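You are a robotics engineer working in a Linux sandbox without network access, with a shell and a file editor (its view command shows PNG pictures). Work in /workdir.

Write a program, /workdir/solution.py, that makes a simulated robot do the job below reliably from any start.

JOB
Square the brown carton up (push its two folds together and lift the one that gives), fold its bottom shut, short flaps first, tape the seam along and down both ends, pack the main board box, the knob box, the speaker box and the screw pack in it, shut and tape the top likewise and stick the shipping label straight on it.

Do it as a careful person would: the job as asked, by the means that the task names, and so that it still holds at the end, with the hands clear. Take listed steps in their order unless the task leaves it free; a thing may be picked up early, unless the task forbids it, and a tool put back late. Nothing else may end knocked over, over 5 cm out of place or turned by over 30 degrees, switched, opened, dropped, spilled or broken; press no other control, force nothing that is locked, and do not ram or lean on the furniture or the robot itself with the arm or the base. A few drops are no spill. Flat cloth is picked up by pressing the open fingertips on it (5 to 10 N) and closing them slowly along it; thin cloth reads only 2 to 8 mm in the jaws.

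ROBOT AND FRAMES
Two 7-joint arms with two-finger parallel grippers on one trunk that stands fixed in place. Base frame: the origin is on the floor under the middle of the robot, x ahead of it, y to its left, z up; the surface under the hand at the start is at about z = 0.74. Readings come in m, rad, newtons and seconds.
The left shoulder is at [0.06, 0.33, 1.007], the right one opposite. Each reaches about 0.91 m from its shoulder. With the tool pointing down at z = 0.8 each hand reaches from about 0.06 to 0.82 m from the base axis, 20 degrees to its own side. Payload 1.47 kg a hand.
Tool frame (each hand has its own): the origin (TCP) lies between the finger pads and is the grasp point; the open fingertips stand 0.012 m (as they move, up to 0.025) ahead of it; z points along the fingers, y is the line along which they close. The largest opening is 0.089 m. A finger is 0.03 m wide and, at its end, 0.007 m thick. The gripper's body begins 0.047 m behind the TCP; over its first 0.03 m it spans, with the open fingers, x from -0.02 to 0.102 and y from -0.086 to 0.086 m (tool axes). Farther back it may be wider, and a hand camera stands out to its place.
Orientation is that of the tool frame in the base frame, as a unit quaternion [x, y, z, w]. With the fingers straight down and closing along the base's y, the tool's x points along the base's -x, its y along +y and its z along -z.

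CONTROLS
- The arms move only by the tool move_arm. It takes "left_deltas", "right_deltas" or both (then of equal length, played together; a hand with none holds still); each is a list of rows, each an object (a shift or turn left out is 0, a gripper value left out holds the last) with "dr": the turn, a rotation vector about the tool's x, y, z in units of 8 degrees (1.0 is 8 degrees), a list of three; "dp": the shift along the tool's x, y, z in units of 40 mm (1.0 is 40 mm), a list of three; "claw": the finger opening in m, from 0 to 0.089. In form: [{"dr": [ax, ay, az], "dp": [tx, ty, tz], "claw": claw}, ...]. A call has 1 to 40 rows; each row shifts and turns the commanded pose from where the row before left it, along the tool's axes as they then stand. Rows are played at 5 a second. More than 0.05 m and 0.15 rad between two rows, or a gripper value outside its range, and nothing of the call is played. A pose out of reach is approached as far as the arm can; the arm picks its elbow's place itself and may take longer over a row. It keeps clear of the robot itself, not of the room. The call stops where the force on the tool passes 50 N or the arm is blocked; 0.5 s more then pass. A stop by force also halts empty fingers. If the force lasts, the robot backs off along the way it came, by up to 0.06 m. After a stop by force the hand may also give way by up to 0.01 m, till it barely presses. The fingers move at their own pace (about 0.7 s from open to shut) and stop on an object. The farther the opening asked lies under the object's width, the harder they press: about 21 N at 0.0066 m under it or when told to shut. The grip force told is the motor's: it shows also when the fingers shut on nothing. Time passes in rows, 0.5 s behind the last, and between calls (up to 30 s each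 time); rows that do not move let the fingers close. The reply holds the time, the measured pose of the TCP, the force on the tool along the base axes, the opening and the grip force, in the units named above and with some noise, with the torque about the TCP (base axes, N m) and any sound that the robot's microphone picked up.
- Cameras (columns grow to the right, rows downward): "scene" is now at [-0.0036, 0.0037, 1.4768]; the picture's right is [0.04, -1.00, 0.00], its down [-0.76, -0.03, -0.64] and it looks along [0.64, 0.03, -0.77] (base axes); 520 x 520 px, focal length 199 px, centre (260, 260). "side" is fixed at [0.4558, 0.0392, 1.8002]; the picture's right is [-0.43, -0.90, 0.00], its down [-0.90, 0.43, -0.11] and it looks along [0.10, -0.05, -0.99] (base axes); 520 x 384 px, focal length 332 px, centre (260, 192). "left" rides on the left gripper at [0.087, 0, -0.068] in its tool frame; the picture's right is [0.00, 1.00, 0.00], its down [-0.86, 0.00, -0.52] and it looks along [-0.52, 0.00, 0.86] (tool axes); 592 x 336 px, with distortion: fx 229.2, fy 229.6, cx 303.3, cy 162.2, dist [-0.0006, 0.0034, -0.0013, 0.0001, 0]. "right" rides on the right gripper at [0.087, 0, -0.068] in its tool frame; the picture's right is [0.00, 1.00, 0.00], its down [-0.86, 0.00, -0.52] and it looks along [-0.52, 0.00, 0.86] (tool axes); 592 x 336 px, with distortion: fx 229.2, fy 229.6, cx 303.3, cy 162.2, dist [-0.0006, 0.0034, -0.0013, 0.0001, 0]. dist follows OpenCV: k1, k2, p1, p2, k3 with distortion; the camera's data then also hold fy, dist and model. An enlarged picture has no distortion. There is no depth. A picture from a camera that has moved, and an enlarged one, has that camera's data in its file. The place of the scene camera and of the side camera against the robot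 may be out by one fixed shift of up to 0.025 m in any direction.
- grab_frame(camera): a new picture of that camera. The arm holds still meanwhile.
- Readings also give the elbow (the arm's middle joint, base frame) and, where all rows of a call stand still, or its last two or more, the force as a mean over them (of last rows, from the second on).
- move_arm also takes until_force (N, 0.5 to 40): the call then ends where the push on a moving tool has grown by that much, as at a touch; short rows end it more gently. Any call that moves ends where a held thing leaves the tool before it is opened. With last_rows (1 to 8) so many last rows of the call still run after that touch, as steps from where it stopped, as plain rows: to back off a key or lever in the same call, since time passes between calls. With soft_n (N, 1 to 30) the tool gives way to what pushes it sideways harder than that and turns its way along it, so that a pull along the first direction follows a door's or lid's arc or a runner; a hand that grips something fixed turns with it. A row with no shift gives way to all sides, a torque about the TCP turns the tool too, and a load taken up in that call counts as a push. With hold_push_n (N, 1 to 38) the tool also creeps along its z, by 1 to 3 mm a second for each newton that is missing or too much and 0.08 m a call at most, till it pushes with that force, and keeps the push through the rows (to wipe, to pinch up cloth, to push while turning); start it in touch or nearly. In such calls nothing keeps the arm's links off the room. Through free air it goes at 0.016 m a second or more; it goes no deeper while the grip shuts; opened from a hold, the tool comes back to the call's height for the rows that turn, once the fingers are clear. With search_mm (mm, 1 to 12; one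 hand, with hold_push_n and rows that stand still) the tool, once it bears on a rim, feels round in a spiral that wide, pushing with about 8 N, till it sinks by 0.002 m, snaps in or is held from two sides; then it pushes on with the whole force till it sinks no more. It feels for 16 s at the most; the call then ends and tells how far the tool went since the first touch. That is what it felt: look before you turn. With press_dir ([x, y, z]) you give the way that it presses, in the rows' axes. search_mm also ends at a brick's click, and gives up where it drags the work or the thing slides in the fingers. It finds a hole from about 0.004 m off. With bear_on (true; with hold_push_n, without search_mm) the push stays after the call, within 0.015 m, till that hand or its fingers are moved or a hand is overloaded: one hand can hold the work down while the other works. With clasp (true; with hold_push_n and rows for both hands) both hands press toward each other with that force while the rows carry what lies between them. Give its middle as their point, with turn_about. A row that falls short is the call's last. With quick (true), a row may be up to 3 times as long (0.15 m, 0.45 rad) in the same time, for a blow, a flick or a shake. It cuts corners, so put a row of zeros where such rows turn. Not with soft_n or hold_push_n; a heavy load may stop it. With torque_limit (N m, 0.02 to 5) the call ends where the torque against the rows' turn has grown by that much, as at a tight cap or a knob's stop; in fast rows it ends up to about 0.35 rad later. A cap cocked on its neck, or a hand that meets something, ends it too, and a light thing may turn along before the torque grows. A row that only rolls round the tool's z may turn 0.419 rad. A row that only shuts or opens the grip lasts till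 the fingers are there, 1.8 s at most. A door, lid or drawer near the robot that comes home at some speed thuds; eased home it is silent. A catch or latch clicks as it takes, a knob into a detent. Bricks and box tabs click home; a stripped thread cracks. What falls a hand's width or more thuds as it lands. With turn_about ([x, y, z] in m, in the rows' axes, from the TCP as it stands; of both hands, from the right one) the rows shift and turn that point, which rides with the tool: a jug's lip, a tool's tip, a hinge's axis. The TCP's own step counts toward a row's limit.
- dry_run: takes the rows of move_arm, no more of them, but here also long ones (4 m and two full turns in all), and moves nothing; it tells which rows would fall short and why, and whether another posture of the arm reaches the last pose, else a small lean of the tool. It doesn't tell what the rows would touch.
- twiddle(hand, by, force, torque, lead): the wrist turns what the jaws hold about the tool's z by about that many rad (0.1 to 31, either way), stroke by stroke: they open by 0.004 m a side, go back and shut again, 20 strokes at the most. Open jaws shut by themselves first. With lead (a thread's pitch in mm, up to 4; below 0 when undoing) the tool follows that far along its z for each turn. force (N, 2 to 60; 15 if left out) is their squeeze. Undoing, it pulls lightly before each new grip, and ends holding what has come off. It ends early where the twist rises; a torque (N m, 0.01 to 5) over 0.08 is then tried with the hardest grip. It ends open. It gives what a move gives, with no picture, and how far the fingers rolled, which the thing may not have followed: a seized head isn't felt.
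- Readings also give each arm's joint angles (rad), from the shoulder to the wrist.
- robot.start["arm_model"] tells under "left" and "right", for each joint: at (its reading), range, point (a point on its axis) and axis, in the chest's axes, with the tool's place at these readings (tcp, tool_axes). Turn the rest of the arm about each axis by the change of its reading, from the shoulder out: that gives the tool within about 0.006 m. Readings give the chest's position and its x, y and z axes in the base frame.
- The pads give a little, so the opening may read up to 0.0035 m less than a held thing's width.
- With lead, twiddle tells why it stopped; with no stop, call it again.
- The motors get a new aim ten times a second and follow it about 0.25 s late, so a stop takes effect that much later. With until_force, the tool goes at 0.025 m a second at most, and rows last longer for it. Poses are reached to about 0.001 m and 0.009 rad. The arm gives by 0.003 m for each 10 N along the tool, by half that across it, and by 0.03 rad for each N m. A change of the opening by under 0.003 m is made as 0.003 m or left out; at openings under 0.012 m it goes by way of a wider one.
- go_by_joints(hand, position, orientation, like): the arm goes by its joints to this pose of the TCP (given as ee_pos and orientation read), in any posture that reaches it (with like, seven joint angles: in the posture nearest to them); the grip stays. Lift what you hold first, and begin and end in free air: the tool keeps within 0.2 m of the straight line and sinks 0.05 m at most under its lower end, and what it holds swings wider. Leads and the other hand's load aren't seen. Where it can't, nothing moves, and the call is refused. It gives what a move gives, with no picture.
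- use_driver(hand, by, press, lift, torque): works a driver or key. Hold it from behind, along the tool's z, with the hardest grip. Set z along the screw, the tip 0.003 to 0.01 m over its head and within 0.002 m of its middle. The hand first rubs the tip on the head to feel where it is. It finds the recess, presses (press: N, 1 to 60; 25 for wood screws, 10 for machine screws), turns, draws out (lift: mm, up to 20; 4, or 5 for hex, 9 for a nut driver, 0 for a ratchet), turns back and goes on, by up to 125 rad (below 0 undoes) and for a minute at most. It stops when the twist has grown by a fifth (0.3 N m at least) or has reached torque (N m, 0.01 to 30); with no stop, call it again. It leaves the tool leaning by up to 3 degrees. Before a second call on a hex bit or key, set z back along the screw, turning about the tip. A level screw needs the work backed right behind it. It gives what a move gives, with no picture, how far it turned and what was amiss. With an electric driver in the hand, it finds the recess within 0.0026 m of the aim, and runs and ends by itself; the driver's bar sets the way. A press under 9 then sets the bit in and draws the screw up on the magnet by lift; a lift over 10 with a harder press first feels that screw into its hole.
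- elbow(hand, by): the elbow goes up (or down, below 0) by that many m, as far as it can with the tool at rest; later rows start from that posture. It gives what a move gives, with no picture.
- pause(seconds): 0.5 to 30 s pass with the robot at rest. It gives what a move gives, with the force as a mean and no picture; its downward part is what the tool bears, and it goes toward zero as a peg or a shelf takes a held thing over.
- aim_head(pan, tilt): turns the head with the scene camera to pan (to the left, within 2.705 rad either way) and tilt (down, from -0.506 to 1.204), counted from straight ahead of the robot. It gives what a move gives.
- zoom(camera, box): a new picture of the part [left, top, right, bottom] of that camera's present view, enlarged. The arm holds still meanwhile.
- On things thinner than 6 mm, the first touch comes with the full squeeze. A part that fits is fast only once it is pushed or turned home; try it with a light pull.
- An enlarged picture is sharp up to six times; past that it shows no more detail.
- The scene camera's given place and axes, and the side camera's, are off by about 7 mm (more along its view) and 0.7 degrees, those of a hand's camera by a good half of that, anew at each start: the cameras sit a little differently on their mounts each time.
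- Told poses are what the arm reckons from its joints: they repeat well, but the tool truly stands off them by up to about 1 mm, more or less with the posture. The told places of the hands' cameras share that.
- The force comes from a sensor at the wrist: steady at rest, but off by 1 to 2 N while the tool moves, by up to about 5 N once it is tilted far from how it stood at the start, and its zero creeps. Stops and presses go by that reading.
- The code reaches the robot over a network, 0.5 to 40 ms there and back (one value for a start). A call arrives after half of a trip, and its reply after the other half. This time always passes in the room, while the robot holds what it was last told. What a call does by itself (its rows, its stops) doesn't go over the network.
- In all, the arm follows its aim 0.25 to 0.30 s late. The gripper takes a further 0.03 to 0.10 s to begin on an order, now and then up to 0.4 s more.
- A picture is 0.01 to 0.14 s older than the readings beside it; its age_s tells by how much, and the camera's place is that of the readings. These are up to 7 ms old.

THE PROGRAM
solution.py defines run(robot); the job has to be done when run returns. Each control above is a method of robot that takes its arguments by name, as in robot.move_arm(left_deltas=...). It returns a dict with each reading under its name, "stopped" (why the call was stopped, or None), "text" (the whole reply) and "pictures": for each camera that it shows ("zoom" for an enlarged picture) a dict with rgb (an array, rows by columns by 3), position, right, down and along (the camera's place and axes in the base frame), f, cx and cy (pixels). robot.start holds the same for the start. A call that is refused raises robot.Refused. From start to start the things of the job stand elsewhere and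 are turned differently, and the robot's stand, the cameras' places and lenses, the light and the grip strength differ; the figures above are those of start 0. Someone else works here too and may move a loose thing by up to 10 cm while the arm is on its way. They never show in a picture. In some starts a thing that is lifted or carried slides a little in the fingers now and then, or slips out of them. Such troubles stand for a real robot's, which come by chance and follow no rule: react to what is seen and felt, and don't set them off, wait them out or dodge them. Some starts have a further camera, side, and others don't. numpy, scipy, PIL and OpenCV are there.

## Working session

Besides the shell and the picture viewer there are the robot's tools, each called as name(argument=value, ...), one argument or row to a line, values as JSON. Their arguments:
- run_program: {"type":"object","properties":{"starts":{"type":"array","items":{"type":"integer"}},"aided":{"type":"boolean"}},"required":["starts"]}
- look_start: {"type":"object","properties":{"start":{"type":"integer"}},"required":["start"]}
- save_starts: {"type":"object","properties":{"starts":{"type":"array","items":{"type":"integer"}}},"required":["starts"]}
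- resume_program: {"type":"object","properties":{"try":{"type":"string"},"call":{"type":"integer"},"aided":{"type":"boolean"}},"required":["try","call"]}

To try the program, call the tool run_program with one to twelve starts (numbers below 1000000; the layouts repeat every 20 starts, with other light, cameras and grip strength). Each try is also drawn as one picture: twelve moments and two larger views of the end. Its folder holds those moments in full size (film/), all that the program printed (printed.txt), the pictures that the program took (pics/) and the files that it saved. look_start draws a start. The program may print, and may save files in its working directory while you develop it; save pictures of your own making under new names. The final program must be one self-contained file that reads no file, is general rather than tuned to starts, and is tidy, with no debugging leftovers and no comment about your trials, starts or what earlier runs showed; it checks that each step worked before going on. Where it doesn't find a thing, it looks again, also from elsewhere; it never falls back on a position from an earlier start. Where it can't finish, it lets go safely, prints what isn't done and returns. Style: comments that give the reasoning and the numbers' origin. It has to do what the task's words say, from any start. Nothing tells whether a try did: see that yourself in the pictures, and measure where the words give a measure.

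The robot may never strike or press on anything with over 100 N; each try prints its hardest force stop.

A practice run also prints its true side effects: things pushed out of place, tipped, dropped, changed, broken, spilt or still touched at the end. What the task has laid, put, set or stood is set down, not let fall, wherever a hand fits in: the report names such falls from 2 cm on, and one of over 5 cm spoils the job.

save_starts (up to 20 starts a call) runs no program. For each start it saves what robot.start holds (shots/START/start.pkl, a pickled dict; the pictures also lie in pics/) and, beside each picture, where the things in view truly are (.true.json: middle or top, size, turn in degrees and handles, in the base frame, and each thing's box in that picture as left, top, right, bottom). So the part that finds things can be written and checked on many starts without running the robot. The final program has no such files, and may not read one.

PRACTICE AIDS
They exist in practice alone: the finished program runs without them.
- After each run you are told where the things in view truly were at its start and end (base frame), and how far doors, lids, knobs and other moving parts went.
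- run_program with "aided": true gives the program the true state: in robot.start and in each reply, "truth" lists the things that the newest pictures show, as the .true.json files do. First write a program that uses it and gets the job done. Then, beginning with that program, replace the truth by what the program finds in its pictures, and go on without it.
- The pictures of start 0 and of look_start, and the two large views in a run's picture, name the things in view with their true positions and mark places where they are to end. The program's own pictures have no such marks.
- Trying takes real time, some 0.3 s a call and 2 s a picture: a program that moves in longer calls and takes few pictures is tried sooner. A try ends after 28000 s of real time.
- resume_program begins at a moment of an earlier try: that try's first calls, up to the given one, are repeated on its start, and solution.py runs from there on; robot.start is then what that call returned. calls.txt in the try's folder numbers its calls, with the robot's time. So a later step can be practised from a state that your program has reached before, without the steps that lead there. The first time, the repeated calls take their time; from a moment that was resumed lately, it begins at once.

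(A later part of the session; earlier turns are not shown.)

```bash
cd /workdir/src; sed -n 480,925p p5.py; cat p6.py
```

```text
        for hand in HANDS:    # the folds are only 7 mm thick, so the table's height is felt
            bot.touch(hand, beside[hand].raised(-0.01), 4)
            sunk[hand] = bot.pose(hand).p[2] - beside[hand].p[2] + (0.0004 if hand == 'left' else 0.002)
            print('sunk', hand, sunk[hand])
            expect(sunk[hand] < 0.0035, 'a finger did not get down beside the fold')
        bot.move(**{h: beside[h].raised(sunk[h]) for h in HANDS}, rest=3)
        zero = self.squeeze(rim.m)
        bot.move(**way(2), step=0.002, rest=3)
        bite = self.squeeze(rim.m) - zero
        bot.move(**way(5, 8, 12, 16, 20, 26, 32), step=0.003, rest=3)
        print('bite', bite, self.squeeze(rim.m) - zero)
        if not 6 < self.squeeze(rim.m) - zero < bite + 4:    # a carton that tilts in one piece presses back harder
            bot.move(**way(26, 20, 12, 2), step=0.005)
            bot.move(**beside, step=0.005)
            raise Stuck('the fold does not give')
        bot.move(**way(38, 44, *range(50, 121, 10)), step=0.006, turn=0.06)
        arc, hold = [squeezing(rim, 'right', angle, 120) for angle in range(120, 49, -10)], 10
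        for _ in range(4):
            bot.call('pause', seconds=hold)
            bot.move(right=arc, step=0.008)
            bot.call('pause', seconds=2)
            lean = self.lean_of_tube(Spot(*middle.at(-0.13)[:2], spot.yaw))
            print('lean', lean)
            if lean > -2:
                break
            hold = min(-0.8 * lean, 15)
            bot.move(right=arc[::-1], step=0.008)
        bot.leave(left=rim.m * 0.02 + Z * 0.04, right=Z * 0.04)
        bot.leave(left=rim.m * 0.02 + Z * 0.18, right=Z * 0.08)

    def squeeze(self, across):
        """The force between the hands; across points from the right one to the left."""
        return (self.bot.force('left') - self.bot.force('right')) @ across / 2

    def carry(self, hold, across, goal, height):
        """Clasps the carton between the half-open fingers of both hands, and stands it at goal with its rim at height.

        hold(hand, share, lift, out) is a hand's pose at a share of the way, out from the wall along across."""
        bot, shares = self.bot, np.linspace(0, 1, 19)

        def both(*how):
            return {hand: hold(hand, *how) for hand in HANDS}

        self.approach(**{h: [hold(h, 0, 0.12, 0.045), hold(h, 0, 0, 0.02)] + [hold(h, t, 0.04, 0) for t in shares[::2]]
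                         + [hold(h, 1, 0, 0), hold(h, 1, 0.1, 0.04)] for h in HANDS})
        bot.move(**both(0, 0.11, 0.04), claw=0.06, rest=2)
        bot.move(**both(0, 0, 0.015), step=0.02, rest=3)
        zero = self.squeeze(across)
        for out in np.arange(0.003, -0.0111, -0.002):
            bot.move(**both(0, 0, out), step=0.003, rest=3)
            if self.squeeze(across) - zero > 7.5:
                break
        print('squeeze', out, self.squeeze(across) - zero)
        expect(self.squeeze(across) - zero > 5, 'the hands do not meet the carton')
        bot.move(**both(0, 0.04, out), step=0.008)
        way = {h: [hold(h, t, 0.04, out) for t in shares] for h in HANDS}
        try:
            bot.move(**{h: way[h] + [hold(h, 1, 0.01, out)] for h in HANDS}, step=0.012, turn=0.09)
        except Stuck:    # back the way it came, rather than let it fall
            last = np.argmin([rows_between(pose, bot.pose('left'), 0.001, 0.01) for pose in way['left']])
            bot.move(**{h: way[h][last::-1] + [hold(h, 0, 0, out)] for h in HANDS}, step=0.012, turn=0.09)
            raise
        self.height = height
        self.scene.note('carton', standing(height), goal)
        bot.move(**both(1, -0.001, out), step=0.003, rest=2)
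        bot.move(**both(1, 0, 0.03), step=0.005)
        bot.sync(*HANDS)
        bot.move(**both(1, 0.1, 0.04))

    def tip_up(self):
        """Tips the lying carton onto its top flaps, which brings the bottom flaps up."""
        def hold(hand, share, lift, out):
            m, (c, s) = heading(start.yaw + (self.across.yaw - start.yaw) * share), cs(90 * share)
            centre = middle + (self.across.pose.p - middle) * share
            centre[2] = TABLE + lift + WIDE * c + (END - 0.001) * s
            R = rot(m, 90 * share - 30) @ leaning(SIDE[hand] * m, 45, SIDE[hand] * m)
            return placing((-0.015, 0, fingertip(0.06)), centre + SIDE[hand] * m * (LONG + out), R)

        if self.scene.shapes['carton'] is TUBE:
            middle, start = self.scene.locate('carton', turn=45).carries((0, 0, WIDE)), self.scene.spots['carton']
            self.carry(hold, heading(start.yaw), self.across, UPENDED)
        self.see_carton()

    def turn_over(self):
        """Rolls the carton half a turn between the hands. They lean from 30 degrees up to 30 down on the way,
        so that they come from above at both ends, and bear on whichever edge of the fingertips leads."""
        def hold(hand, share, lift, out):
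            (c, s), outward, lean = cs(180 * share), SIDE[hand] * rim.h, 30 - 60 * share
            height = lift + LONG * s + (0.112 * c if c > 0 else -0.0795 * c)
            roll, edge = rot(rim.h, -180 * share), math.copysign(0.015, lean)
            point = vec(spot.x, spot.y, TABLE + height) + roll @ (outward * (WIDE + out) + Z * edge)
            return placing((-edge, 0, fingertip(0.06)), point, roll @ frame(-outward * cs(lean)[0] - Z * cs(lean)[1], -Z))

        if self.height == UPENDED:
            rim, spot = self.see_carton(shut=True), self.scene.spots['carton']
            self.carry(hold, rim.h, spot, UPRIGHT)
        rim = self.see_carton()
        expect(self.taped(rim, (LONG,), (-0.085, -0.075)), "the tape's end is not at the carton's foot")

    def bring_back(self):
        """Carries the folded carton back to its work spot if it has been moved."""
        def hold(hand, share, lift, out):
            rim = rim_of(spot.toward(self.along, share), self.height - WALL / 2 + lift)
            return placing((0.015, 0, fingertip(0.06)), rim.at(h=SIDE[hand] * (WIDE + out)), leaning(SIDE[hand] * rim.h, 60, Z))

        rim, spot = self.see_carton(), self.scene.spots['carton']
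        if not spot.matches(self.along, 0.03, 8):
            self.carry(hold, rim.h, self.along, self.height)
            self.bot.park(*HANDS)
            rim = self.see_carton()
        return rim

    def swing(self, goal):
        """Takes the carton by the top of a long flap and turns it to the goal."""
        bot = self.bot
        self.see_carton()
        spot = self.scene.spots['carton']
        if spot.matches(goal, 0.012, 4):
            return
        way = [top_pinch(rim_of(spot.toward(goal, t), self.height)) for t in np.linspace(0, 1, 8)]
        bot.park('left')
        self.approach(right=[way[0].raised(0.07)] + way + [way[-1].raised(0.07)])
        bot.grip('right', 0.06)
        bot.move(right=way[0], step=0.015)
        bot.grip('right', 0)
        bot.move(right=[pose.raised(0.002) for pose in way] + way[-1:], step=0.01, turn=0.06, rest=2)
        bot.grip('right', 0.04)
        bot.sync('right')
        bot.leave(right=Z * 0.07)
        self.scene.note('carton', standing(self.height), goal)
        self.see_carton()
        expect(self.scene.spots['carton'].matches(goal, 0.012, 4), 'the carton did not follow the hand')

    # ------------------------------------------------------------ closing

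    def fold_short_flaps(self):
        """Folds both at once, so that their pushes cancel. Held well past level, they stay low."""
        bot = self.bot
        self.swing(self.across)
        rim = rim_of(self.scene.spots['carton'], self.height)

        def way(*angles):
            return {h: [folding(rim.at(SIDE[h] * 0.115), SIDE[h] * rim.m, a, 40 - min(a, 90) / 4) for a in angles] for h in HANDS}

        self.approach(**{h: [path[0].raised(0.07)] + path for h, path in way(-20, 30, 80, 118).items()})
        bot.move(**{h: [path[0].raised(0.06), path[0]] for h, path in way(-20).items()}, step=0.015, claw=0, rest=3)
        zero = {h: bot.force(h) for h in HANDS}
        bot.move(**way(*range(-10, 111, 10), 118), step=0.01, rest=3)
        pushes = [np.linalg.norm(bot.force(h) - zero[h]) for h in HANDS]
        print('pushes', pushes)
        bot.call('pause', seconds=10)
        bot.move(**way(100, 80, 60, 40), step=0.01)
        bot.leave(left=Z * 0.08, right=Z * 0.08)
        expect(min(pushes) > 2, 'a short flap was not felt')

    def fold_far_flap(self):
        """The short flaps stand up a little and would catch the long one, so the right hand holds both down."""
        bot = self.bot
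        self.swing(self.across)
        rim = rim_of(self.scene.spots['carton'], self.height)
        pin = placing((-0.015, 0, 0.014), rim.at(h=-0.005, z=-0.003), leaning(-rim.h, 15, rim.h))
        pinch, ready = side_pinch(rim, 0), side_pinch(rim, 0).shifted(rim.m * 0.05)
        bot.park('right')
        self.approach(left=[ready.raised(0.1), ready] + [side_pinch(rim, a) for a in (0, 40, 75)],
                      right=[pin.raised(0.13), pin])
        bot.grip('right', 0.085)
        bot.move(left=[ready, pinch], step=0.015, claw=0.04)
        bot.grip('left', 0)
        bot.move(right=pin.raised(0.045), step=0.02, rest=3)
        zero = bot.force('right')
        bot.move(right=pin, step=0.008, rest=3)
        print('pin', bot.force('right') - zero)
        expect(1.2 < (bot.force('right') - zero)[2] < 25, 'the short flaps are not where they should be')
        bot.move(left=[side_pinch(rim, a) for a in range(5, 46, 5)], step=0.006)
        bot.leave(right=Z * 0.13 - rim.h * 0.03)
        bot.move(left=[side_pinch(rim, a) for a in range(50, 76, 5)], step=0.006)
        bot.call('pause', seconds=6)
        bot.move(left=[side_pinch(rim, a) for a in range(70, 44, -5)], step=0.006)
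        bot.grip('left', 0.03)
        bot.leave(left=rim.m * 0.06)
        bot.leave(left=Z * 0.08)

    def fold_last_flap(self):
        """The left hand pins its flap, and with it the carton, while the right hand folds the other."""
        bot = self.bot
        self.swing(self.along)
        rim = rim_of(self.scene.spots['carton'], self.height)

        def way(hand, *angles):
            return [folding(rim.at(h=SIDE[hand] * 0.091), SIDE[hand] * rim.h, a, 25, 0.069 - 0.003 * SIDE[hand]) for a in angles]

        first = {'left': way('left', 25)[0], 'right': way('right', -15)[0]}
        self.approach(**{h: [first[h].raised(0.07), first[h]] + way(h, 60, 94) for h in HANDS})
        bot.move(**{h: [first[h].raised(0.06), first[h]] for h in HANDS}, step=0.015, claw=0)
        bot.move(left=way('left', *range(34, 95, 10)), step=0.006)
        bot.press('left', 14)
        print('left', bot.pose('left').p[2] - way('left', 90)[0].p[2])
        expect(bot.pose('left').p[2] - way('left', 90)[0].p[2] < 0.008, 'a long flap does not go down')
        bot.move(right=way('right', *range(-6, 95, 10)), step=0.008, rest=3)
        print('right', bot.pose('right').p[2] - way('right', 90)[0].p[2], bot.force('right'))
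        bot.call('pause', seconds=6)
        bot.sync('left')
        bot.move(**{h: way(h, 80, 65, 50, 35) for h in HANDS}, step=0.01)
        bot.leave(left=Z * 0.06, right=Z * 0.06)

    def tape(self):
        bot, scene = self.bot, self.scene
        bot.park('right')
        self.put_gun(self.gun_rest)    # it may have fallen or been moved
        rim = self.bring_back()
        seam = placing((0.015, 0, fingertip(0.07)), rim.at(0.09, z=0.005), leaning(rim.m, 12, rim.m))
        self.approach(left=[seam.raised(0.1), seam, self.side_pin(rim).raised(0.02)])
        bot.grip('left', 0.07)
        bot.move(left=seam, step=0.01)
        bot.press('left', 14)
        print('seam', bot.pose('left').p[2] - seam.p[2])
        expect(bot.pose('left').p[2] - seam.p[2] < 0.005, 'the flaps do not lie flat')
        rim = self.see_carton(shut=True, hands=())
        self.take('right', 'gun', GUN_GRASP, HANDLE)
        self.run_gun(rim)
        bot.sync('left')
        bot.leave(left=Z * 0.1)
        bot.park('left')
        rim = self.see_carton(shut=True)
        expect(self.taped(rim, np.linspace(-0.11, 0.11, 12), (0.002,)), 'the tape does not cover the seam')
        expect(self.taped(rim, (LONG,), (-0.012, -0.022, -0.032)), 'the tape does not run down the near end')

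    def taped(self, rim, ms, zs):
        """Whether the head sees tape on both sides of the seam's line there. It is redder than the card, even in glare."""
        points = np.array([[rim.at(m, h, z) for h in (-0.05, -0.008, 0.008, 0.05)] for m in ms for z in zs])
        view = self.scene.view('scene', rim.at() + box(0.15, 0.15, 0.1))
        red = sample(view.colours, view.project(points))[..., 0]
        print('taped', (red[:, 1:3].min(1) - np.median(red[:, ::3])).round(2))
        return (red[:, 1:3] - np.median(red[:, ::3]) > 0.25 * (ORANGE - BROWN)[0]).all()

    @staticmethod
    def side_pin(rim):
        """Closed fingers on the left flap, clear of the gun's way."""
        R = leaning(rim.h, 35, rim.m)
        return placing((0, -0.007 * np.sign(R[2, 1]), TIP), rim.at(0.03, 0.068, 0.002), R)

    def run_gun(self, rim):
        """Rolls up the far end, along the seam and down the near end. Tape sticks where the roller bears with 3 N.

        At the far end the gun leans as little as the leaflet behind it allows, since its side plate would meet the rim.
        It stays near upright while the left hand is ahead of it. For the near end it leans 57 degrees: with less the
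        side plate meets the rim again, with more the handle comes near the robot."""
        bot, corners = self.bot, self.bot.held['right'].corners

        def tool(m, z, lean):
            return taping(rim, m, z, lean).then(GUN_GRASP)

        low, far = next((w for w in ((-0.062, 9), (-0.05, 13))
                         if gap(corners, [taping(rim, -0.142, *w)], bot.solids['leaflet']) > 0.01), (-0.04, 16))
        # The gun is stood up low over the free part of the table, and comes in from the side.
        aside = [tool(-0.1, 0.045 - self.height, 57).shifted(-0.27 * rim.h), tool(-0.125, low, far).shifted(-0.2 * rim.h),
                 tool(-0.142, low, far).shifted(-0.14 * rim.h)]
        back = [tool(0.19, 0.03, 8), tool(0, 0.03, 30).shifted(-0.2 * rim.h), aside[0]]
        bot.reach('right', *aside, tool(-0.13, low, far), tool(-0.117, 0.012, far),
                  tool(-0.04, 0.012, 0), tool(0.13, 0.012, 57), tool(0.125, -0.065, 57), tool(0.24, -0.06, 8), *back)
        bot.move(right=aside[1:], rest=5)
        zero = bot.force('right')
        expect(not self.scene.gun_has_slid(), 'the gun has slid in the fingers')
        bot.sync('right')

        def bear(face, want, lean, m, z, tries=3):
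            """Rolls on to m and z, and from there in or out till the roller bears on the face with about want."""
            normal = vec(face @ rim.m, face[2])
            # Hand and grip give about 1 mm for each N across the gun, and far less along it.
            give = 0.0003 + 0.0005 * (normal @ vec(-cs(lean)[0], cs(lean)[1])) ** 2
            for _ in range(tries):
                bot.move(right=tool(m, z, lean), step=0.005, turn=0.05, rest=3)
                force = (bot.force('right') - zero) @ face
                print('   roll', np.round((m, z, lean), 4), round(force, 1))
                m, z = vec(m, z) + normal * np.clip(force - want, -3.5, 3.5) * give
                if 0.7 * want < force < 1.5 * want:
                    break
            expect(2 < force < 20, 'the roller does not bear on the carton as it should')
            return m, z

        bot.move(right=tool(-0.142, low, far), step=0.02)
        bot.heard, m = '', -0.133
        for z in np.linspace(low, -0.004, 5):
            m, _ = bear(-rim.m, 5, far, m, z, 8 if z == low else 3)
        bot.move(right=[tool(-LONG + 0.002 + (m + LONG - 0.002) * cs(a)[0], 0.011 * cs(a)[1], far) for a in (0, 30, 60, 90)],
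                 step=0.005)
        z = 0.0105
        for m, lean in ((-0.105, far), (-0.075, far / 2), (-0.04, 0), (0, 14), (0.04, 28), (0.08, 43), (0.108, 55)):
            _, z = bear(Z, 7, lean, m, z - 0.001 * (m >= 0), 5)
            if lean == 0:    # from here on the tape holds the flaps, and the left hand makes way
                pin = self.side_pin(rim)
                bot.sync('left')
                bot.leave(left=Z * 0.025)
                bot.grip('left', 0)
                bot.move(left=pin.raised(0.015))
                bot.move(left=pin, step=0.005)
                bot.press('left', 18)
        # The leaning gun would spring back onto the top rather than round the corner, so it runs out past it.
        bot.move(right=[tool(m, z, 57) for m, z in ((0.122, z + 0.002), (0.139, z + 0.002), (0.137, -0.008))], step=0.005)
        m = 0.13
        for z in np.linspace(-0.01, -0.064, 5):
            m, _ = bear(rim.m, 5, 57, m, z, 8 if z > -0.02 else 3)
        # Drawn away and stood up, the gun brings its blade onto the tape.
        bot.move(right=[tool(m, -0.06, lean) for m, lean in ((0.14, 52), (0.16, 42), (0.2, 22), (0.22, 15), (0.245, 8))],
                 step=0.007, turn=0.06)
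        bot.move(right=back)
        expect('snap' in bot.heard, 'the tape was not cut')

    # ------------------------------------------------------------ packing

    def way_in(self, name):
        """A grasp that suits both the table and the item's slot, the slot, and the hand's way there; or None."""
        shape, spot, carton = self.scene.shapes[name], self.scene.spots[name], self.scene.spots['carton']
        width, place = shape.size[1], rim_of(carton, 0).at(*SLOTS[name][:2])
        for grasp in grasps(shape, (0, 10, -10)):
            at = spot.pose.then(grasp)
            for turn in np.arange(0, 360, max(shape.period, 30)) if self.room(name, at, width) > 0.002 else ():
                slot = Spot(*place[:2], carton.yaw + turn)
                to = slot.pose.raised(FLOOR).then(grasp)
                way = [at.raised(FLOOR + OVER), to.raised(OVER), to]
                spread = abs(carton.pose.inverse().then(to).carries(hand_outline(width + 0.01))).max(0)
                if (spread[:2] < INSIDE - 0.004).all() and self.is_easy('left', [at.backed(0.13), at] + way):
                    return grasp, slot, way

    def pack(self, name):
        bot, scene = self.bot, self.scene
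        bot.park(*HANDS)
        self.swing(self.across)
        if name in self.packed or name in scene.fallen and self.contains(name):
            bot.solids.pop(name, None)
            return
        bot.park(*HANDS)
        scene.locate(name)
        plan = self.way_in(name)
        if not plan:
            self.swing(self.across._replace(y=self.across.y - 0.08))
            bot.park('right')
            self.move_aside(name)
            self.swing(self.across)
            bot.park('right')
            plan = self.way_in(name)
        expect(plan, 'the %s cannot be taken' % name)
        (grasp, slot, way), (_, width, height) = plan, scene.shapes[name].size
        self.take('left', name, grasp, width, way)
        bot.move(left=way[0], step=0.03)
        self.approach(left=way[1:])
        self.set_down('left', slot, FLOOR, OVER, OVER - 0.01, UPRIGHT - FLOOR - height - 0.02)
        self.packed.add(name)
        del bot.solids[name]
        if SLOTS[name][2]:
            self.push_aside(width, *SLOTS[name])
        bot.leave(left=Z * (way[1].p[2] - bot.aim['left'].p[2]))
        self.contains(name)

    def push_aside(self, width, m, h, aside):
        """Slides an item toward the long wall with closed fingers, as far as nothing is in the way.
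        The hand leans so that its body stays in the middle, between the flaps."""
        bot, rim = self.bot, rim_of(self.scene.spots['carton'], FLOOR)
        start, end = (placing((0, 0, TIP), rim.at(np.sign(m) * 0.046, middle + width / 2 + reach, 0.005),
                              leaning(rim.h, lean, -np.sign(m) * rim.m))
                      for middle, reach, lean in ((h, 0.018, -7), (aside, 0.008, 4)))
        bot.grip('left', 0)
        bot.move(left=start.raised(max(bot.aim['left'].p[2] - start.p[2], 0.032)), step=0.01)
        if not bot.touch('left', start, 5):
            bot.touch('left', end, 8)
            bot.move(left=bot.aim['left'].shifted(0.015 * rim.h), step=0.006)

    def contains(self, name):
        """Looks into the carton from above: do the things on its floor cover as much as with this item?"""
        scene, areas = self.scene, [np.prod(ITEMS[n].size[:2]) for n in list(SLOTS)[:list(SLOTS).index(name) + 1]]
        scene.overlook('left', scene.spots['carton'], 0.38)
        steps = [np.arange(-half, half, 0.002) for half in INSIDE]
        points = scene.spots['carton'].pose.carries(block(*steps, (FLOOR + 0.028,))).reshape(len(steps[0]), -1, 3)
        view = scene.view('left', points.reshape(-1, 3))
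        colours = cv2.blur(sample(view.colours, view.project(points)), (3, 3))
        red, green, _ = (colours - np.median(colours, (0, 1))).transpose(2, 0, 1)    # card in the shade is only redder
        covered = cv2.morphologyEx(np.uint8(np.maximum(-red, abs(green)) > 0.2), cv2.MORPH_OPEN, np.ones((5, 5)))
        print('contains', name, covered.sum() * 0.04, sum(areas) * 1e4)
        return covered.sum() * 0.002 ** 2 > sum(areas) - 0.4 * areas[-1]

    # ------------------------------------------------------------ the label

    def peel_label(self):
        """Pinches the label's overhang and draws it off the feeder toward its front."""
        bot, scene = self.bot, self.scene
        if 'left' not in bot.held:
            scene.locate('label', turn=30)
            scene.overlook('left', scene.spots['label'])
            expect(scene.look('label', LABEL, scene.spots['label'], 0.03, 'left', 10), 'the label has been moved')
            label = scene.spots['label'].pose
            edge, ahead = label.carries((-0.057, 0, 0.075)), label.R[:, 0]
            before, pinch, *pull = [label_pinch(edge + ahead * x + Z * z, ahead, 25) for x, z in (
                (-0.02, 0.012), (0.012, -0.003), (-0.01, 0.004), (-0.1, 0.02), (-0.1, 0.15))]
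            bot.reach('left', before.backed(0.03).raised(0.08), before, pinch, *pull,
                      *laying(rim_of(scene.spots['carton'], UPRIGHT)))
            bot.move(left=before, step=0.02, claw=0.025, rest=2)
            expect(scene.stands('label', 0.012, 6), 'the label has been moved')
            bot.move(left=pinch, step=0.006, rest=2)
            bot.grip('left', 0)
            bot.held['left'] = Hold('label', label.inverse().then(pinch), 0, LABEL.parts[0])
            bot.move(left=pull[:2], step=0.006)
            bot.move(left=pull[2], step=0.02)
        if scene.stands('label', 0.012, 6):
            del bot.held['left']
            raise Stuck('the label stayed on the feeder')

    def lay_label(self):
        """The right hand dabs the label's far end on before the left one lets go."""
        bot = self.bot
        if 'left' not in bot.held:
            return
        rim = self.see_carton(shut=True)
        _, *arc, out, away = laying(rim)
        self.approach(left=laying(rim), right=[rubbing(rim, -0.03, -0.12, 0.12), rubbing(rim, -0.025)])
        bot.grip('right', 0)
        bot.move(left=arc, step=0.006, rest=2)
        bot.move(right=rubbing(rim, -0.025))
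        bot.touch('right', rubbing(rim, -0.025, z=-0.01), 8)
        del bot.held['left']
        bot.move(left=arc[-1].raised(0.004), claw=0.008, rest=3)
        bot.move(left=out, step=0.004)
        bot.move(left=away, step=0.03)
        bot.sync('right')
        bot.leave(right=Z * 0.06)

    def rub_label(self):
        bot, scene = self.bot, self.scene
        bot.park('left')
        rim = rim_of(scene.spots['carton'], UPRIGHT)
        bot.reach('right', rubbing(rim, 0, z=0.06), rubbing(rim, 0))
        bot.grip('right', 0)
        for m in (0, 0.025, 0.045, -0.045):
            bot.move(right=rubbing(rim, m))
            expect(bot.touch('right', rubbing(rim, m, z=-0.01), 8), 'the fingers do not meet the carton')
            bot.leave(right=Z * 0.02)
        bot.leave(right=Z * 0.08)
        bot.park('right')
        rim, yaw = self.see_carton(shut=True), scene.spots['carton'].yaw
        meant = Spot(*rim.at(h=BESIDE)[:2], yaw)
        pose, share = scene.view_of(STUCK_LABEL, meant, 0.03).fit(STUCK_LABEL, meant.pose)
        print('label', moved_by(meant.pose.inverse().then(pose)), share)
        expect(share > 0.5 and spot_of(pose).matches(meant, 0.02, 5), 'the label does not lie straight on the carton')


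def run(robot):
    job = Job(robot)
    steps = job.steps()
    for done, (what, step) in enumerate(steps):
        for _ in range(3):
            try:
                step()
                break
            except (Stuck, robot.Refused) as trouble:
                print('Trouble trying to %s: %s' % (what, trouble))
                job.let_go(keep=('label',))
        else:
            job.let_go()
            print('Not done: ' + '; '.join(what for what, _ in steps[done:]))
            return
    print('The carton is packed, taped and labelled.')
```

```bash
cd /workdir/src; cat p2.py; cat p4.py
```

```text
# ---------------------------------------------------------------- arms

def fingertip(opening):
    """How far the fingertips stand ahead of the TCP; they swing forward as they close."""
    return float(np.interp(opening, (0, 0.03, 0.06, 0.089), (0.0243, 0.025, 0.021, 0.012)))


TIP = fingertip(0)


def hand_outline(opening):
    """Points on the outside of a hand, in its tool frame: fingers, knuckles, body, plug and camera."""
    tip, finger, knuckle = fingertip(opening), opening / 2 + 0.007, 0.05 + 0.4 * opening
    return np.vstack([block((-0.015, 0, 0.015), (-finger, finger), (tip, tip - 0.015)),
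                      block((-0.015, 0.015), (-finger - 0.006, finger + 0.006), (tip - 0.03,)),
                      block((-0.018, 0.018), (-knuckle, knuckle), (tip - 0.045, tip - 0.07)),
                      block((-0.036, 0, 0.036), (-0.05, 0, 0.05), (-0.045, -0.1, -0.15)),
                      block((-0.058,), (-0.02, 0.02), (-0.075, -0.115)),
                      block((0.07, 0.098), (-0.013, 0.013), (-0.0615,)),
                      block((0.111,), (-0.013, 0.013), (-0.083,))])


# The room that the points along an arm should have, from the upper arm to the wrist.
BERTH = vec(*[0.1] * 8, 0.085, 0.05)


class Arm:
    """The kinematics of one arm. Every method works on a batch of postures."""

    def __init__(self, model, chest):
        self.at = np.array(model['at'])
        self.low, self.high = np.array(model['range']).T
        self.points = chest.carries(model['point'])
        self.axes = np.array([chest.R @ unit(vec(*a)) for a in model['axis']])
        self.tcp = chest.carries(model['tcp'])
        self.tool = chest.R @ Rotation.from_matrix(np.array(model['tool_axes']).T).as_matrix()
        self.crossers = [np.cross(np.eye(3), a) for a in self.axes]
        self.side = np.sign(self.points[0, 1])

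    def forward(self, q):
        R, t = np.tile(np.eye(3), (len(q), 1, 1)), np.zeros((len(q), 3))
        points, axes = np.empty((len(q), 7, 3)), np.empty((len(q), 7, 3))
        for i, turn in enumerate((q - self.at).T[..., None, None]):
            points[:, i], axes[:, i] = R @ self.points[i] + t, R @ self.axes[i]
            K = self.crossers[i]
            R = R @ (np.eye(3) + np.sin(turn) * K + (1 - np.cos(turn)) * (K @ K))
            t = points[:, i] - R @ self.points[i]
        return R @ self.tcp + t, R @ self.tool, points, axes

    def step(self, q, pose, damping=1e-5):
        """One least-motion step toward pose; a radian counts as 0.3 m."""
        p, R, points, axes = self.forward(q)
        error = np.hstack([pose.p - p, 0.3 * Rotation.from_matrix(pose.R @ R.transpose(0, 2, 1)).as_rotvec()])
        Jt = np.concatenate([np.cross(axes, p[:, None] - points), 0.3 * axes], 2)
        JJt = Jt.transpose(0, 2, 1) @ Jt
        dq = (Jt @ np.linalg.solve(JJt + damping * np.eye(6), error[..., None]))[..., 0]
        q = q + dq * np.minimum(1, 0.4 / (abs(dq).max(1, keepdims=True) + 1e-9))
        return q, np.linalg.norm(error, axis=1), JJt

    def pull(self, point, radius):
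        """The level shift that brings a point within radius of the shoulder."""
        way = (point - self.points[1]) * (1, 1, 0)
        return -unit(way) * max(np.linalg.norm(way) - radius, 0)

    def postures(self, pose, count=200):
        """Postures with the elbow up that reach pose, from seeds spread over the joints' middle ranges."""
        spread = np.random.default_rng(0).uniform(-1, 1, (count, 7))
        q = vec(0, 0, 0, 1.7, 0, 1.0, 0) + spread * vec(1.3, 1.0, 1.3, 0.7, 1.8, 1.5, 2.8)
        for _ in range(30):
            q, error, _ = self.step(q, pose, 1e-4)
            q = np.clip(q, self.low, self.high)
        return q[error < 0.002]

    def links(self, q):
        """Points along the links' axes, from the upper arm to the gripper's body."""
        p, R, points, _ = self.forward(q)
        knots = np.stack([points[:, i] for i in (0, 2, 3, 4, 6)] + [p - 0.1 * R[:, :, 2]], 1)
        shares = ((0, .35), (0, .7), (1, 0), (2, 0), (2, .2), (2, .4), (2, .6), (2, .8), (3, 0), (3, .5), (4, 0), (4, 1))
        return np.stack([knots[:, i] * (1 - t) + knots[:, i + 1] * t for i, t in shares], 1)

    def strain(self, q, path, solids, other):
        """Tracks path as the controller does and scores the worst moment: under 1 is easy, over 4 will fail."""
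        worst = np.zeros(len(q))
        for pose in path:
            for _ in range(3):
                q, error, JJt = self.step(q, pose)
            links = self.links(q)
            agility = np.sqrt(np.maximum(np.linalg.eigvalsh(JJt)[:, 0], 0))
            shortfalls = (
                (10, 0.35 - np.minimum(q - self.low, self.high - q).min(1)),                  # joint limits
                (40, 0.06 - agility),                                                         # singular postures
                (300, error - 0.002),                                                         # reach
                (30, 0.2 - np.linalg.norm(links[..., :2], axis=2).min(1)),                    # the trunk
                (30, 0.98 - links[:, 2:5, 2].min(1)),                                         # a hanging elbow
                (60, (BERTH - clearance(links[:, :-2], solids)).max(1)),                      # the room
                (30, 0.2 - np.linalg.norm(links[:, :, None] - other, axis=3).min((1, 2))),    # the other arm
                (1.5, 1.3 - links[:, 3, 2]), (2, 0.33 - links[:, 3, 1] * self.side))          # elbow high and outside
            worst = np.maximum(worst, sum(weight * np.maximum(lack, 0) for weight, lack in shortfalls))
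        return worst


# Here the hands hide nothing on the table from the head, and every joint is near its middle.
PARK = {'left': Pose(vec(0.36, 0.48, 1.1), frame(-Z, X)), 'right': Pose(vec(0.36, -0.48, 1.1), frame(-Z, X))}


class Hold(NamedTuple):
    """What a hand holds. The grasp is the tool's pose in the thing's frame."""
    name: str
    grasp: Pose
    width: float
    corners: np.ndarray


class Bot:
    """Moves the hands by poses in the base frame."""

    def __init__(self, robot):
        self.robot, self.last = robot, robot.start
        chest = Pose(vec(*self.last['chest position']), np.array(self.last['chest axes'], float).T)
        self.arms = {h: Arm(self.last['arm_model'][h], chest) for h in HANDS}
        self.solids = {}    # for each thing, the boxes that it fills
        self.held = {}      # by hand
        self.lost = {}      # for a thing that has slipped out, its pose at that moment
        self.heard = ''
        # Rows are relative to the commanded pose, which a pressing hand is not at, so it is kept here.
        self.aim = {h: self.pose(h) for h in HANDS}

    def pose(self, hand):
        return Pose(vec(*self.last[hand + '_ee_pos']), Rotation.from_quat(self.last[hand + '_orientation']).as_matrix())

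    def force(self, hand):
        return vec(*self.last.get(hand + '_mean force', self.last[hand + '_contact_force']))

    def opening(self, hand):
        return self.last[hand + '_gripper_width']

    def joints(self, hand):
        return np.array([self.last[hand + '_joint angles']], float)

    def sync(self, *hands):
        for hand in hands:
            self.aim[hand] = self.pose(hand)

    def call(self, control, **arguments):
        reply = getattr(self.robot, control)(**arguments)
        self.heard += ' '.join(re.findall(r'heard:.*', reply['text']))
        if 'left_ee_pos' in reply:
            self.last = reply
        for hand, hold in list(self.held.items()):
            if self.opening(hand) < hold.width - 0.006:
                self.lost[self.held.pop(hand).name] = self.pose(hand).then(hold.grasp.inverse())
                raise Stuck('the %s slipped out of the fingers' % hold.name)
        return reply

    def play(self, paths, claw=None, **options):
        """Plays up to 40 poses a hand in one call. Returns why it ended early, or None."""
        deltas = {}
        for hand, path in paths.items():
            opening = claw.get(hand) if isinstance(claw, dict) else claw
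            deltas[hand + '_deltas'] = [
                {'dp': (a.R.T @ (b.p - a.p) / 0.04).tolist(),
                 'dr': (Rotation.from_matrix(a.R.T @ b.R).as_rotvec() / math.radians(8)).tolist(),
                 **({} if opening is None else {'claw': float(opening)})}
                for a, b in zip([self.aim[hand]] + path, path)]
            self.aim[hand] = path[-1]
        reply = self.call('move_arm', **deltas, **options)
        why = reply['stopped'] or next((t for t in reply['text'].split('\n') if 'out of reach' in t), None)
        if why or 'hold_push_n' in options:
            self.sync(*paths)
        return why

    def rows(self, goals, step, turn):
        """Fills in the way from the present aims through the goals, in step for both hands."""
        paths = {h: [self.aim[h]] for h in goals}
        for poses in zip(*goals.values()):
            n = max(rows_between(paths[h][-1], pose, step, turn) for h, pose in zip(goals, poses))
            for hand, pose in zip(goals, poses):
                paths[hand] += line(paths[hand][-1], pose, n)
        return {h: path[1:] for h, path in paths.items()}

    def move(self, step=0.045, turn=0.14, rest=0, claw=None, **goals):
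        """Moves left, right or both through a pose or a list of poses; rest adds still rows."""
        paths = self.rows({h: [g] if isinstance(g, Pose) else g for h, g in goals.items()}, step, turn)
        paths = {h: path + path[-1:] * rest for h, path in paths.items()}
        stops = 0
        while any(paths.values()):
            why = self.play({h: path[:40] for h, path in paths.items()}, claw)
            if not why:
                paths = {h: path[40:] for h, path in paths.items()}
                continue
            # Fingers that come off a thing they only pressed on end the call as a lost load does; the move goes on.
            stops += 1
            if 'left the tool' not in why or stops > 3:
                raise Stuck('a move ended early: ' + why)
            row = re.search(r'row (\d+)', self.last['text'])
            paths = self.rows({h: path[int(row.group(1)) - 1 if row else 0:] for h, path in paths.items()}, 0.045, 0.14)

    def grip(self, hand, opening):
        self.play({hand: [self.aim[hand]] * 3}, opening)
        return self.opening(hand)

    def touch(self, hand, goal, force):
        """Moves slowly toward goal; tells whether something stopped the hand."""
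        path = self.rows({hand: [goal]}, 0.004, 0.05)[hand]
        return any(self.play({hand: path[i:i + 40]}, until_force=force) for i in range(0, len(path), 40))

    def press(self, hand, force):
        """Presses straight down and keeps pressing while the other hand works."""
        self.play({hand: [self.aim[hand]] * 8}, hold_push_n=force, bear_on=True,
                  press_dir=(self.aim[hand].R.T @ -Z).tolist())

    def leave(self, **shifts):
        """Backs off from what the hands touch; once they are free, they are where they are aimed."""
        self.move(**{h: self.aim[h].shifted(by) for h, by in shifts.items()}, step=0.03)
        self.sync(*shifts)

    def give_way(self, hand, by):
        """Backs off as far as the arm reaches."""
        with suppress(Stuck):
            self.leave(**{hand: by})
        self.sync(hand)

    def obstacles(self, *but):
        return [solid for name, solids in self.solids.items() if name not in but for solid in solids]

    def outline(self, hand):
        hold, own = self.held.get(hand), hand_outline(self.opening(hand))
        return np.vstack([own, hold.grasp.inverse().carries(hold.corners)]) if hold else own

    def is_clear(self, hand, poses):
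        """Whether the hand passes everything by 2 cm, or at least by as much as at the way's ends."""
        other = HANDS[hand == 'left']
        points = np.array([pose.carries(self.outline(hand)) for pose in poses])
        theirs = self.pose(other).carries(self.outline(other))
        links = self.arms[other].links(self.joints(other))[0]
        gaps = np.min([clearance(points, self.obstacles()).min(1),
                       np.linalg.norm(points[:, :, None] - theirs, axis=3).min((1, 2)) - 0.02,
                       np.linalg.norm(points[:, :, None] - links, axis=3).min((1, 2)) - 0.06], 0)
        return gaps.min() > min(0.02, gaps[0] - 0.003, gaps[-1] - 0.003)

    def plan(self, hand, path):
        """The postures at the start of path, best first, with their strains."""
        arm, other = self.arms[hand], HANDS[hand == 'left']
        starts = arm.postures(path[0])
        if not len(starts):
            return starts, np.array([np.inf])
        strains = arm.strain(starts, subdivided(path), self.obstacles(), self.arms[other].links(self.joints(other))[0])
        order = np.argsort(strains + 0.08 * abs(starts - self.joints(hand)).max(1))
        return starts[order], strains[order]

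    def transit(self, hand, path):
        """Goes straight to the start of path if that leaves the arm fit for the rest, else by the joints."""
        arm, now, other = self.arms[hand], self.joints(hand), HANDS[hand == 'left']
        theirs = self.arms[other].links(self.joints(other))[0]
        starts, strains = self.plan(hand, path)
        expect(len(starts), 'the %s hand does not reach that far' % hand)
        straight = subdivided([self.pose(hand), path[0]])
        strain = arm.strain(now, straight[1:] + subdivided(path), self.obstacles(), theirs)[0]
        if strain < np.clip(strains[0] + 0.3, 2.2 * (hand in self.held), 4) and self.is_clear(hand, straight):
            self.move(**{hand: path[0]}, rest=1)
            self.sync(hand)    # a small error in the turn that the rows start from adds up over a long way
            return True
        distinct = {tuple(q // 0.15): q for q in starts[strains < strains[0] + 0.6]}
        for q in list(distinct.values())[:25]:
            swing = now + (q - now) * np.linspace(0, 1, 25)[:, None]
            links = arm.links(swing)
            if (self.is_clear(hand, list(map(Pose, *arm.forward(swing)[:2])))
                    and (clearance(links[:, :-2], self.obstacles()) > 0.75 * BERTH).all()
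                    and np.linalg.norm(links[:, :, None] - theirs, axis=3).min() > 0.14):
                try:
                    reply = self.call('go_by_joints', hand=hand, position=path[0].p.tolist(), like=q.tolist(),
                                      orientation=Rotation.from_matrix(path[0].R).as_quat().tolist())
                except self.robot.Refused:
                    continue
                self.sync(hand)
                if reply['stopped'] and 'left the tool' not in reply['stopped']:
                    raise Stuck('the %s arm was stopped: %s' % (hand, reply['stopped']))
                return True
        return False

    def reach(self, hand, *path):
        """Brings a free hand to the first pose, in a posture from which it can follow the others."""
        self.sync(hand)
        path = list(path)
        if self.transit(hand, path):
            return
        for via in (self.pose(hand).raised(0.1), Pose(PARK[hand].p, self.pose(hand).R), PARK[hand]):
            if self.transit(hand, [via]) and self.transit(hand, path):
                return
        if not self.transit(hand, [path[0].raised(0.1)] + path):
            raise Stuck('the %s hand finds no clear way' % hand)
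        self.move(**{hand: path[0]})

    def park(self, *hands):
        for hand in hands:
            if rows_between(self.pose(hand), PARK[hand], 0.01, 0.05) > 1:
                self.reach(hand, PARK[hand])



class Scene:
    """Takes the pictures, and keeps where the things were last seen."""

    def __init__(self, bot):
        self.bot, self.shapes, self.spots = bot, {}, {}
        self.whole = {hand: View(bot.last['pictures'][hand]) for hand in HANDS}
        self.rides = {hand: bot.pose(hand).inverse().then(self.whole[hand].told) for hand in HANDS}
        self.mounts = {camera: np.zeros(6) for camera in ('scene',) + HANDS}
        self.tints = {}      # the table's colour in each camera
        self.table = None    # the table's outline
        self.fallen = set()

    def note(self, name, shape, spot):
        self.shapes[name], self.spots[name], self.bot.solids[name] = shape, spot, shape.solids(spot)
        return spot

    def view(self, camera, points):
        """An enlarged picture of these points."""
        whole = self.whole[camera]
        if camera in HANDS:
            self.bot.call('pause', seconds=0.5)    # a picture is older than the readings, so the hand has to rest
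            whole.camera = self.bot.pose(camera).then(self.rides[camera])
        uv = whole.project(points)
        half = whole.size / 2 * np.clip((np.ptp(uv, axis=0) / whole.size).max(), 1 / 6, 0.98)
        middle = np.clip((uv.min(0) + uv.max(0)) / 2, half, whole.size - half)
        corners = np.append(middle - half, middle + half).clip(0, np.tile(whole.size, 2))
        view = View(self.bot.call('zoom', camera=camera, box=corners.tolist())['pictures']['zoom'])
        view.camera = moved(view.told, self.mounts[camera])
        if camera not in self.tints:
            self.tints[camera] = view.table_colour()
        view.colours -= self.tints[camera]
        return view

    def view_of(self, shape, around, radius, camera='scene'):
        return self.view(camera, np.vstack([Spot(*around).pose.carries(np.vstack(shape.parts)) + corner
                                            for corner in box(radius + 0.015, radius + 0.015, (0,))]))

    def margin(self, point):
        """How far inside the table's edge a point lies."""
        return cv2.pointPolygonTest(self.table, (float(point[0]), float(point[1])), True)

    def look(self, name, shape, around, radius, camera='scene', turn=180):
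        """Looks for a thing within radius and turn of around. Returns its pose, or None."""
        def allowed(spot):
            inside = name not in ('carton', 'leaflet') and clearance(spot.pose.p + Z * 0.02, self.bot.obstacles(name, *ITEMS)) < 0
            return self.margin(spot) > -0.02 and not inside and abs(wrapped(spot.yaw - around.yaw, shape.period)) < turn + 10

        def search(shape):
            most = min(turn, shape.period / 2)
            yaws = around.yaw + np.arange(-most, most + 1, 10)
            pose, share = view.search(shape, around, radius, yaws, allowed)
            if name in self.fallen and 0 < share < 0.8 and radius > 0.1:    # a tall thing looks different from there
                pose, share = view.search(shape, spot_of(pose), 0.1, yaws, allowed)
            return pose, share, shape

        view = self.view_of(shape, around, radius, camera)
        pose, share, shape = max(map(search, FALLEN[name] if name in self.fallen else [shape]), key=lambda fit: fit[1])
        if share < 0.6:
            return None
        if radius > 2 * shape.size.max():    # it was small in that picture
            return self.look(name, shape, spot_of(pose), 0.02, camera, 20)
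        spot = spot_of(pose)
        self.note(name, shape, spot._replace(yaw=around.yaw + wrapped(spot.yaw - around.yaw, shape.period)))
        return pose

    def overlook(self, hand, around, height=0.3):
        """Holds a hand's camera straight over a place, or as near to that as the arm reaches and the things allow."""
        arm, point = self.bot.arms[hand], vec(around[0], around[1], TABLE)
        for height in np.arange(height, 0.55, 0.02):
            eye = point + Z * height + arm.pull(point, 0.87 - height / 2)
            pose = Pose(eye, frame(point - eye, np.cross(point - arm.points[1], Z))).then(self.rides[hand].inverse())
            if gap(hand_outline(0.089), [pose], self.bot.obstacles()) > 0.03:
                break
        self.bot.reach(hand, pose)
        self.bot.grip(hand, 0.089)

    def locate(self, name, shape=None, around=None, radius=0.12, hands=HANDS, turn=180):
        """Finds a thing from the head; failing that with these hands out of the way, and then from above."""
        shape, around = shape or self.shapes[name], around or self.spots[name]
        pose = self.look(name, shape, around, radius, turn=turn)
        if pose is None and hands:
            self.bot.park(*hands)
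            pose = self.look(name, shape, around, radius + 0.1, turn=turn)
        if pose is not None and name in self.fallen:    # how it lies now is seen better from near by
            pose, around = None, self.spots[name]
        places = [(around.x, around.y), *block((0.45, 0.75), (0.25, -0.15, -0.55), (0,))]
        for place in places:
            hand = 'left' if place[1] > -0.1 else 'right'
            if pose is None and hand in set(hands) - set(self.bot.held) and math.dist(place[:2], around[:2]) < radius + 0.25:
                self.overlook(hand, place, 0.3 + shape.size[2] * 0.6)
                pose = self.look(name, shape, Spot(*place[:2], around.yaw), 0.25, hand, turn)
                self.bot.park(hand)
        expect(pose is not None, 'the %s is not to be seen' % name)
        self.fallen.discard(name)
        return pose

    def stands(self, name, distance=0.004, angle=2):
        """Whether a thing still stands where it was seen, though arms may hide half of it now."""
        shape, spot = self.shapes[name], self.spots[name]
        pose, share = self.view_of(shape, spot, 0.02).fit(shape, spot.pose)
        return share > 0.3 and spot_of(pose).matches(spot, distance, angle, shape.period)

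    def gun_has_slid(self):
        """Looks at the gun in the right hand. If its nose is off by more than the fit's error, notes how it lies now."""
        hold, hand, shape = self.bot.held['right'], self.bot.pose('right'), self.shapes['gun']._replace(give=IN_HAND)
        meant = hand.then(hold.grasp.inverse())
        view = self.view('right', meant.carries(np.vstack(shape.parts)))
        pose, share = view.fit(shape, meant)
        if share < 0.65:    # in the jaws it can only turn about their axis and slide across it
            guesses = [hand.then(Pose(Z * sunk, rot(Y, turn))).then(hold.grasp.inverse())
                       for turn in range(-45, 46, 9) for sunk in (0, 0.012, 0.024)]
            pose, share = max((view.fit(shape, guess) for guess in guesses), key=lambda fit: fit[1])
        print('in hand', moved_by(meant.inverse().then(pose)), share, np.linalg.norm(pose.carries(ROLLER) - meant.carries(ROLLER)))
        expect(share > 0.5, 'the gun does not lie in the fingers as it should')
        slid = np.linalg.norm(pose.carries(ROLLER) - meant.carries(ROLLER)) > 0.008
        if slid:
            self.bot.held['right'] = hold._replace(grasp=pose.inverse().then(hand))
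        return slid

    def survey(self):
        """Finds the table and all things on it, and calibrates the cameras."""
        bot = self.bot
        bot.call('aim_head', pan=0.0, tilt=0.95)
        bot.park(*HANDS)
        self.whole['scene'] = View(bot.call('grab_frame', camera='scene')['pictures']['scene'])
        self.trace_table()
        # The head's height is known only to some 3 cm. How far off the table the carton seems to lie corrects it.
        pose = self.look('carton', FLAT._replace(give=FLOATING), Spot(0.5, -0.12, 90), 0.25, turn=50)
        if pose is not None:
            self.mounts['scene'][:3] -= (pose.p[2] - TABLE) * self.whole['scene'].told.R[2]
        self.locate('leaflet', LEAFLET, Spot(0.8, -0.15, 0), 0.25, (), turn=30)
        self.locate('carton', FLAT, Spot(0.5, -0.12, 90), 0.25, turn=50)
        self.calibrate()
        self.trace_table()
        self.locate('leaflet', hands=(), turn=10)
        self.locate('label', LABEL, Spot(0.68, 0.12, 0), 0.25, turn=50)
        self.locate('gun', GUN, Spot(0.58, -0.55, 0), 0.22)
        for name, shape in ITEMS.items():
            self.locate(name, shape, Spot(0.56, 0.1, 0), 0.33)

    def trace_table(self):
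        """The table's outline is the hull of the large patches of its colour."""
        grid = block(np.arange(0.1, 1.2, 0.005), np.arange(-1, 0.7, 0.005), (TABLE,)).reshape(220, -1, 3)
        view = self.view('scene', box((0.25, 1), (-0.8, 0.5), (TABLE,)))
        uv = view.project(grid)
        alike = np.linalg.norm(cv2.blur(sample(view.colours, uv), (3, 3)) * (1, 1, 1.8), axis=2) < 0.1
        patches = cv2.morphologyEx(np.uint8(alike & view.shows(uv)), cv2.MORPH_OPEN, np.ones((5, 5)))
        _, labels, stats, _ = cv2.connectedComponentsWithStats(patches)
        large = (stats[labels, cv2.CC_STAT_AREA] > 1000) & (labels > 0)
        expect(large.any(), 'the table is not to be seen')
        self.table = cv2.convexHull(np.float32(grid[large, :2]))

    def calibrate(self):
        """Each hand looks at the flat carton from both sides."""
        self.locate('carton', turn=20)
        spot, views = self.spots['carton'], []
        for hand in HANDS:
            for lean, x, back, height in ((31, -1, 0.1, 0.24), (0, 1, 0.08, 0.27)):
                local = Pose(vec(-0.09 + SIDE[hand] * 0.05, back, height), leaning(Y, lean, x * Y))
                pose = spot.pose.then(local)
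                self.bot.reach(hand, pose.shifted(self.bot.arms[hand].pull(pose.p, 0.64)))
                views.append((hand, self.view_of(FLAT, spot, 0.03, hand)))
            self.bot.park(hand)
        expect(self.stands('carton'), 'the carton has been moved')
        views.append(('scene', self.view_of(FLAT, spot, 0.03)))
        mounts, pose, misfit = calibrate(views, spot.pose)
        expect(misfit < 0.0005, 'the cameras do not agree')
        self.mounts = mounts
        self.note('carton', FLAT, spot_of(pose))
```

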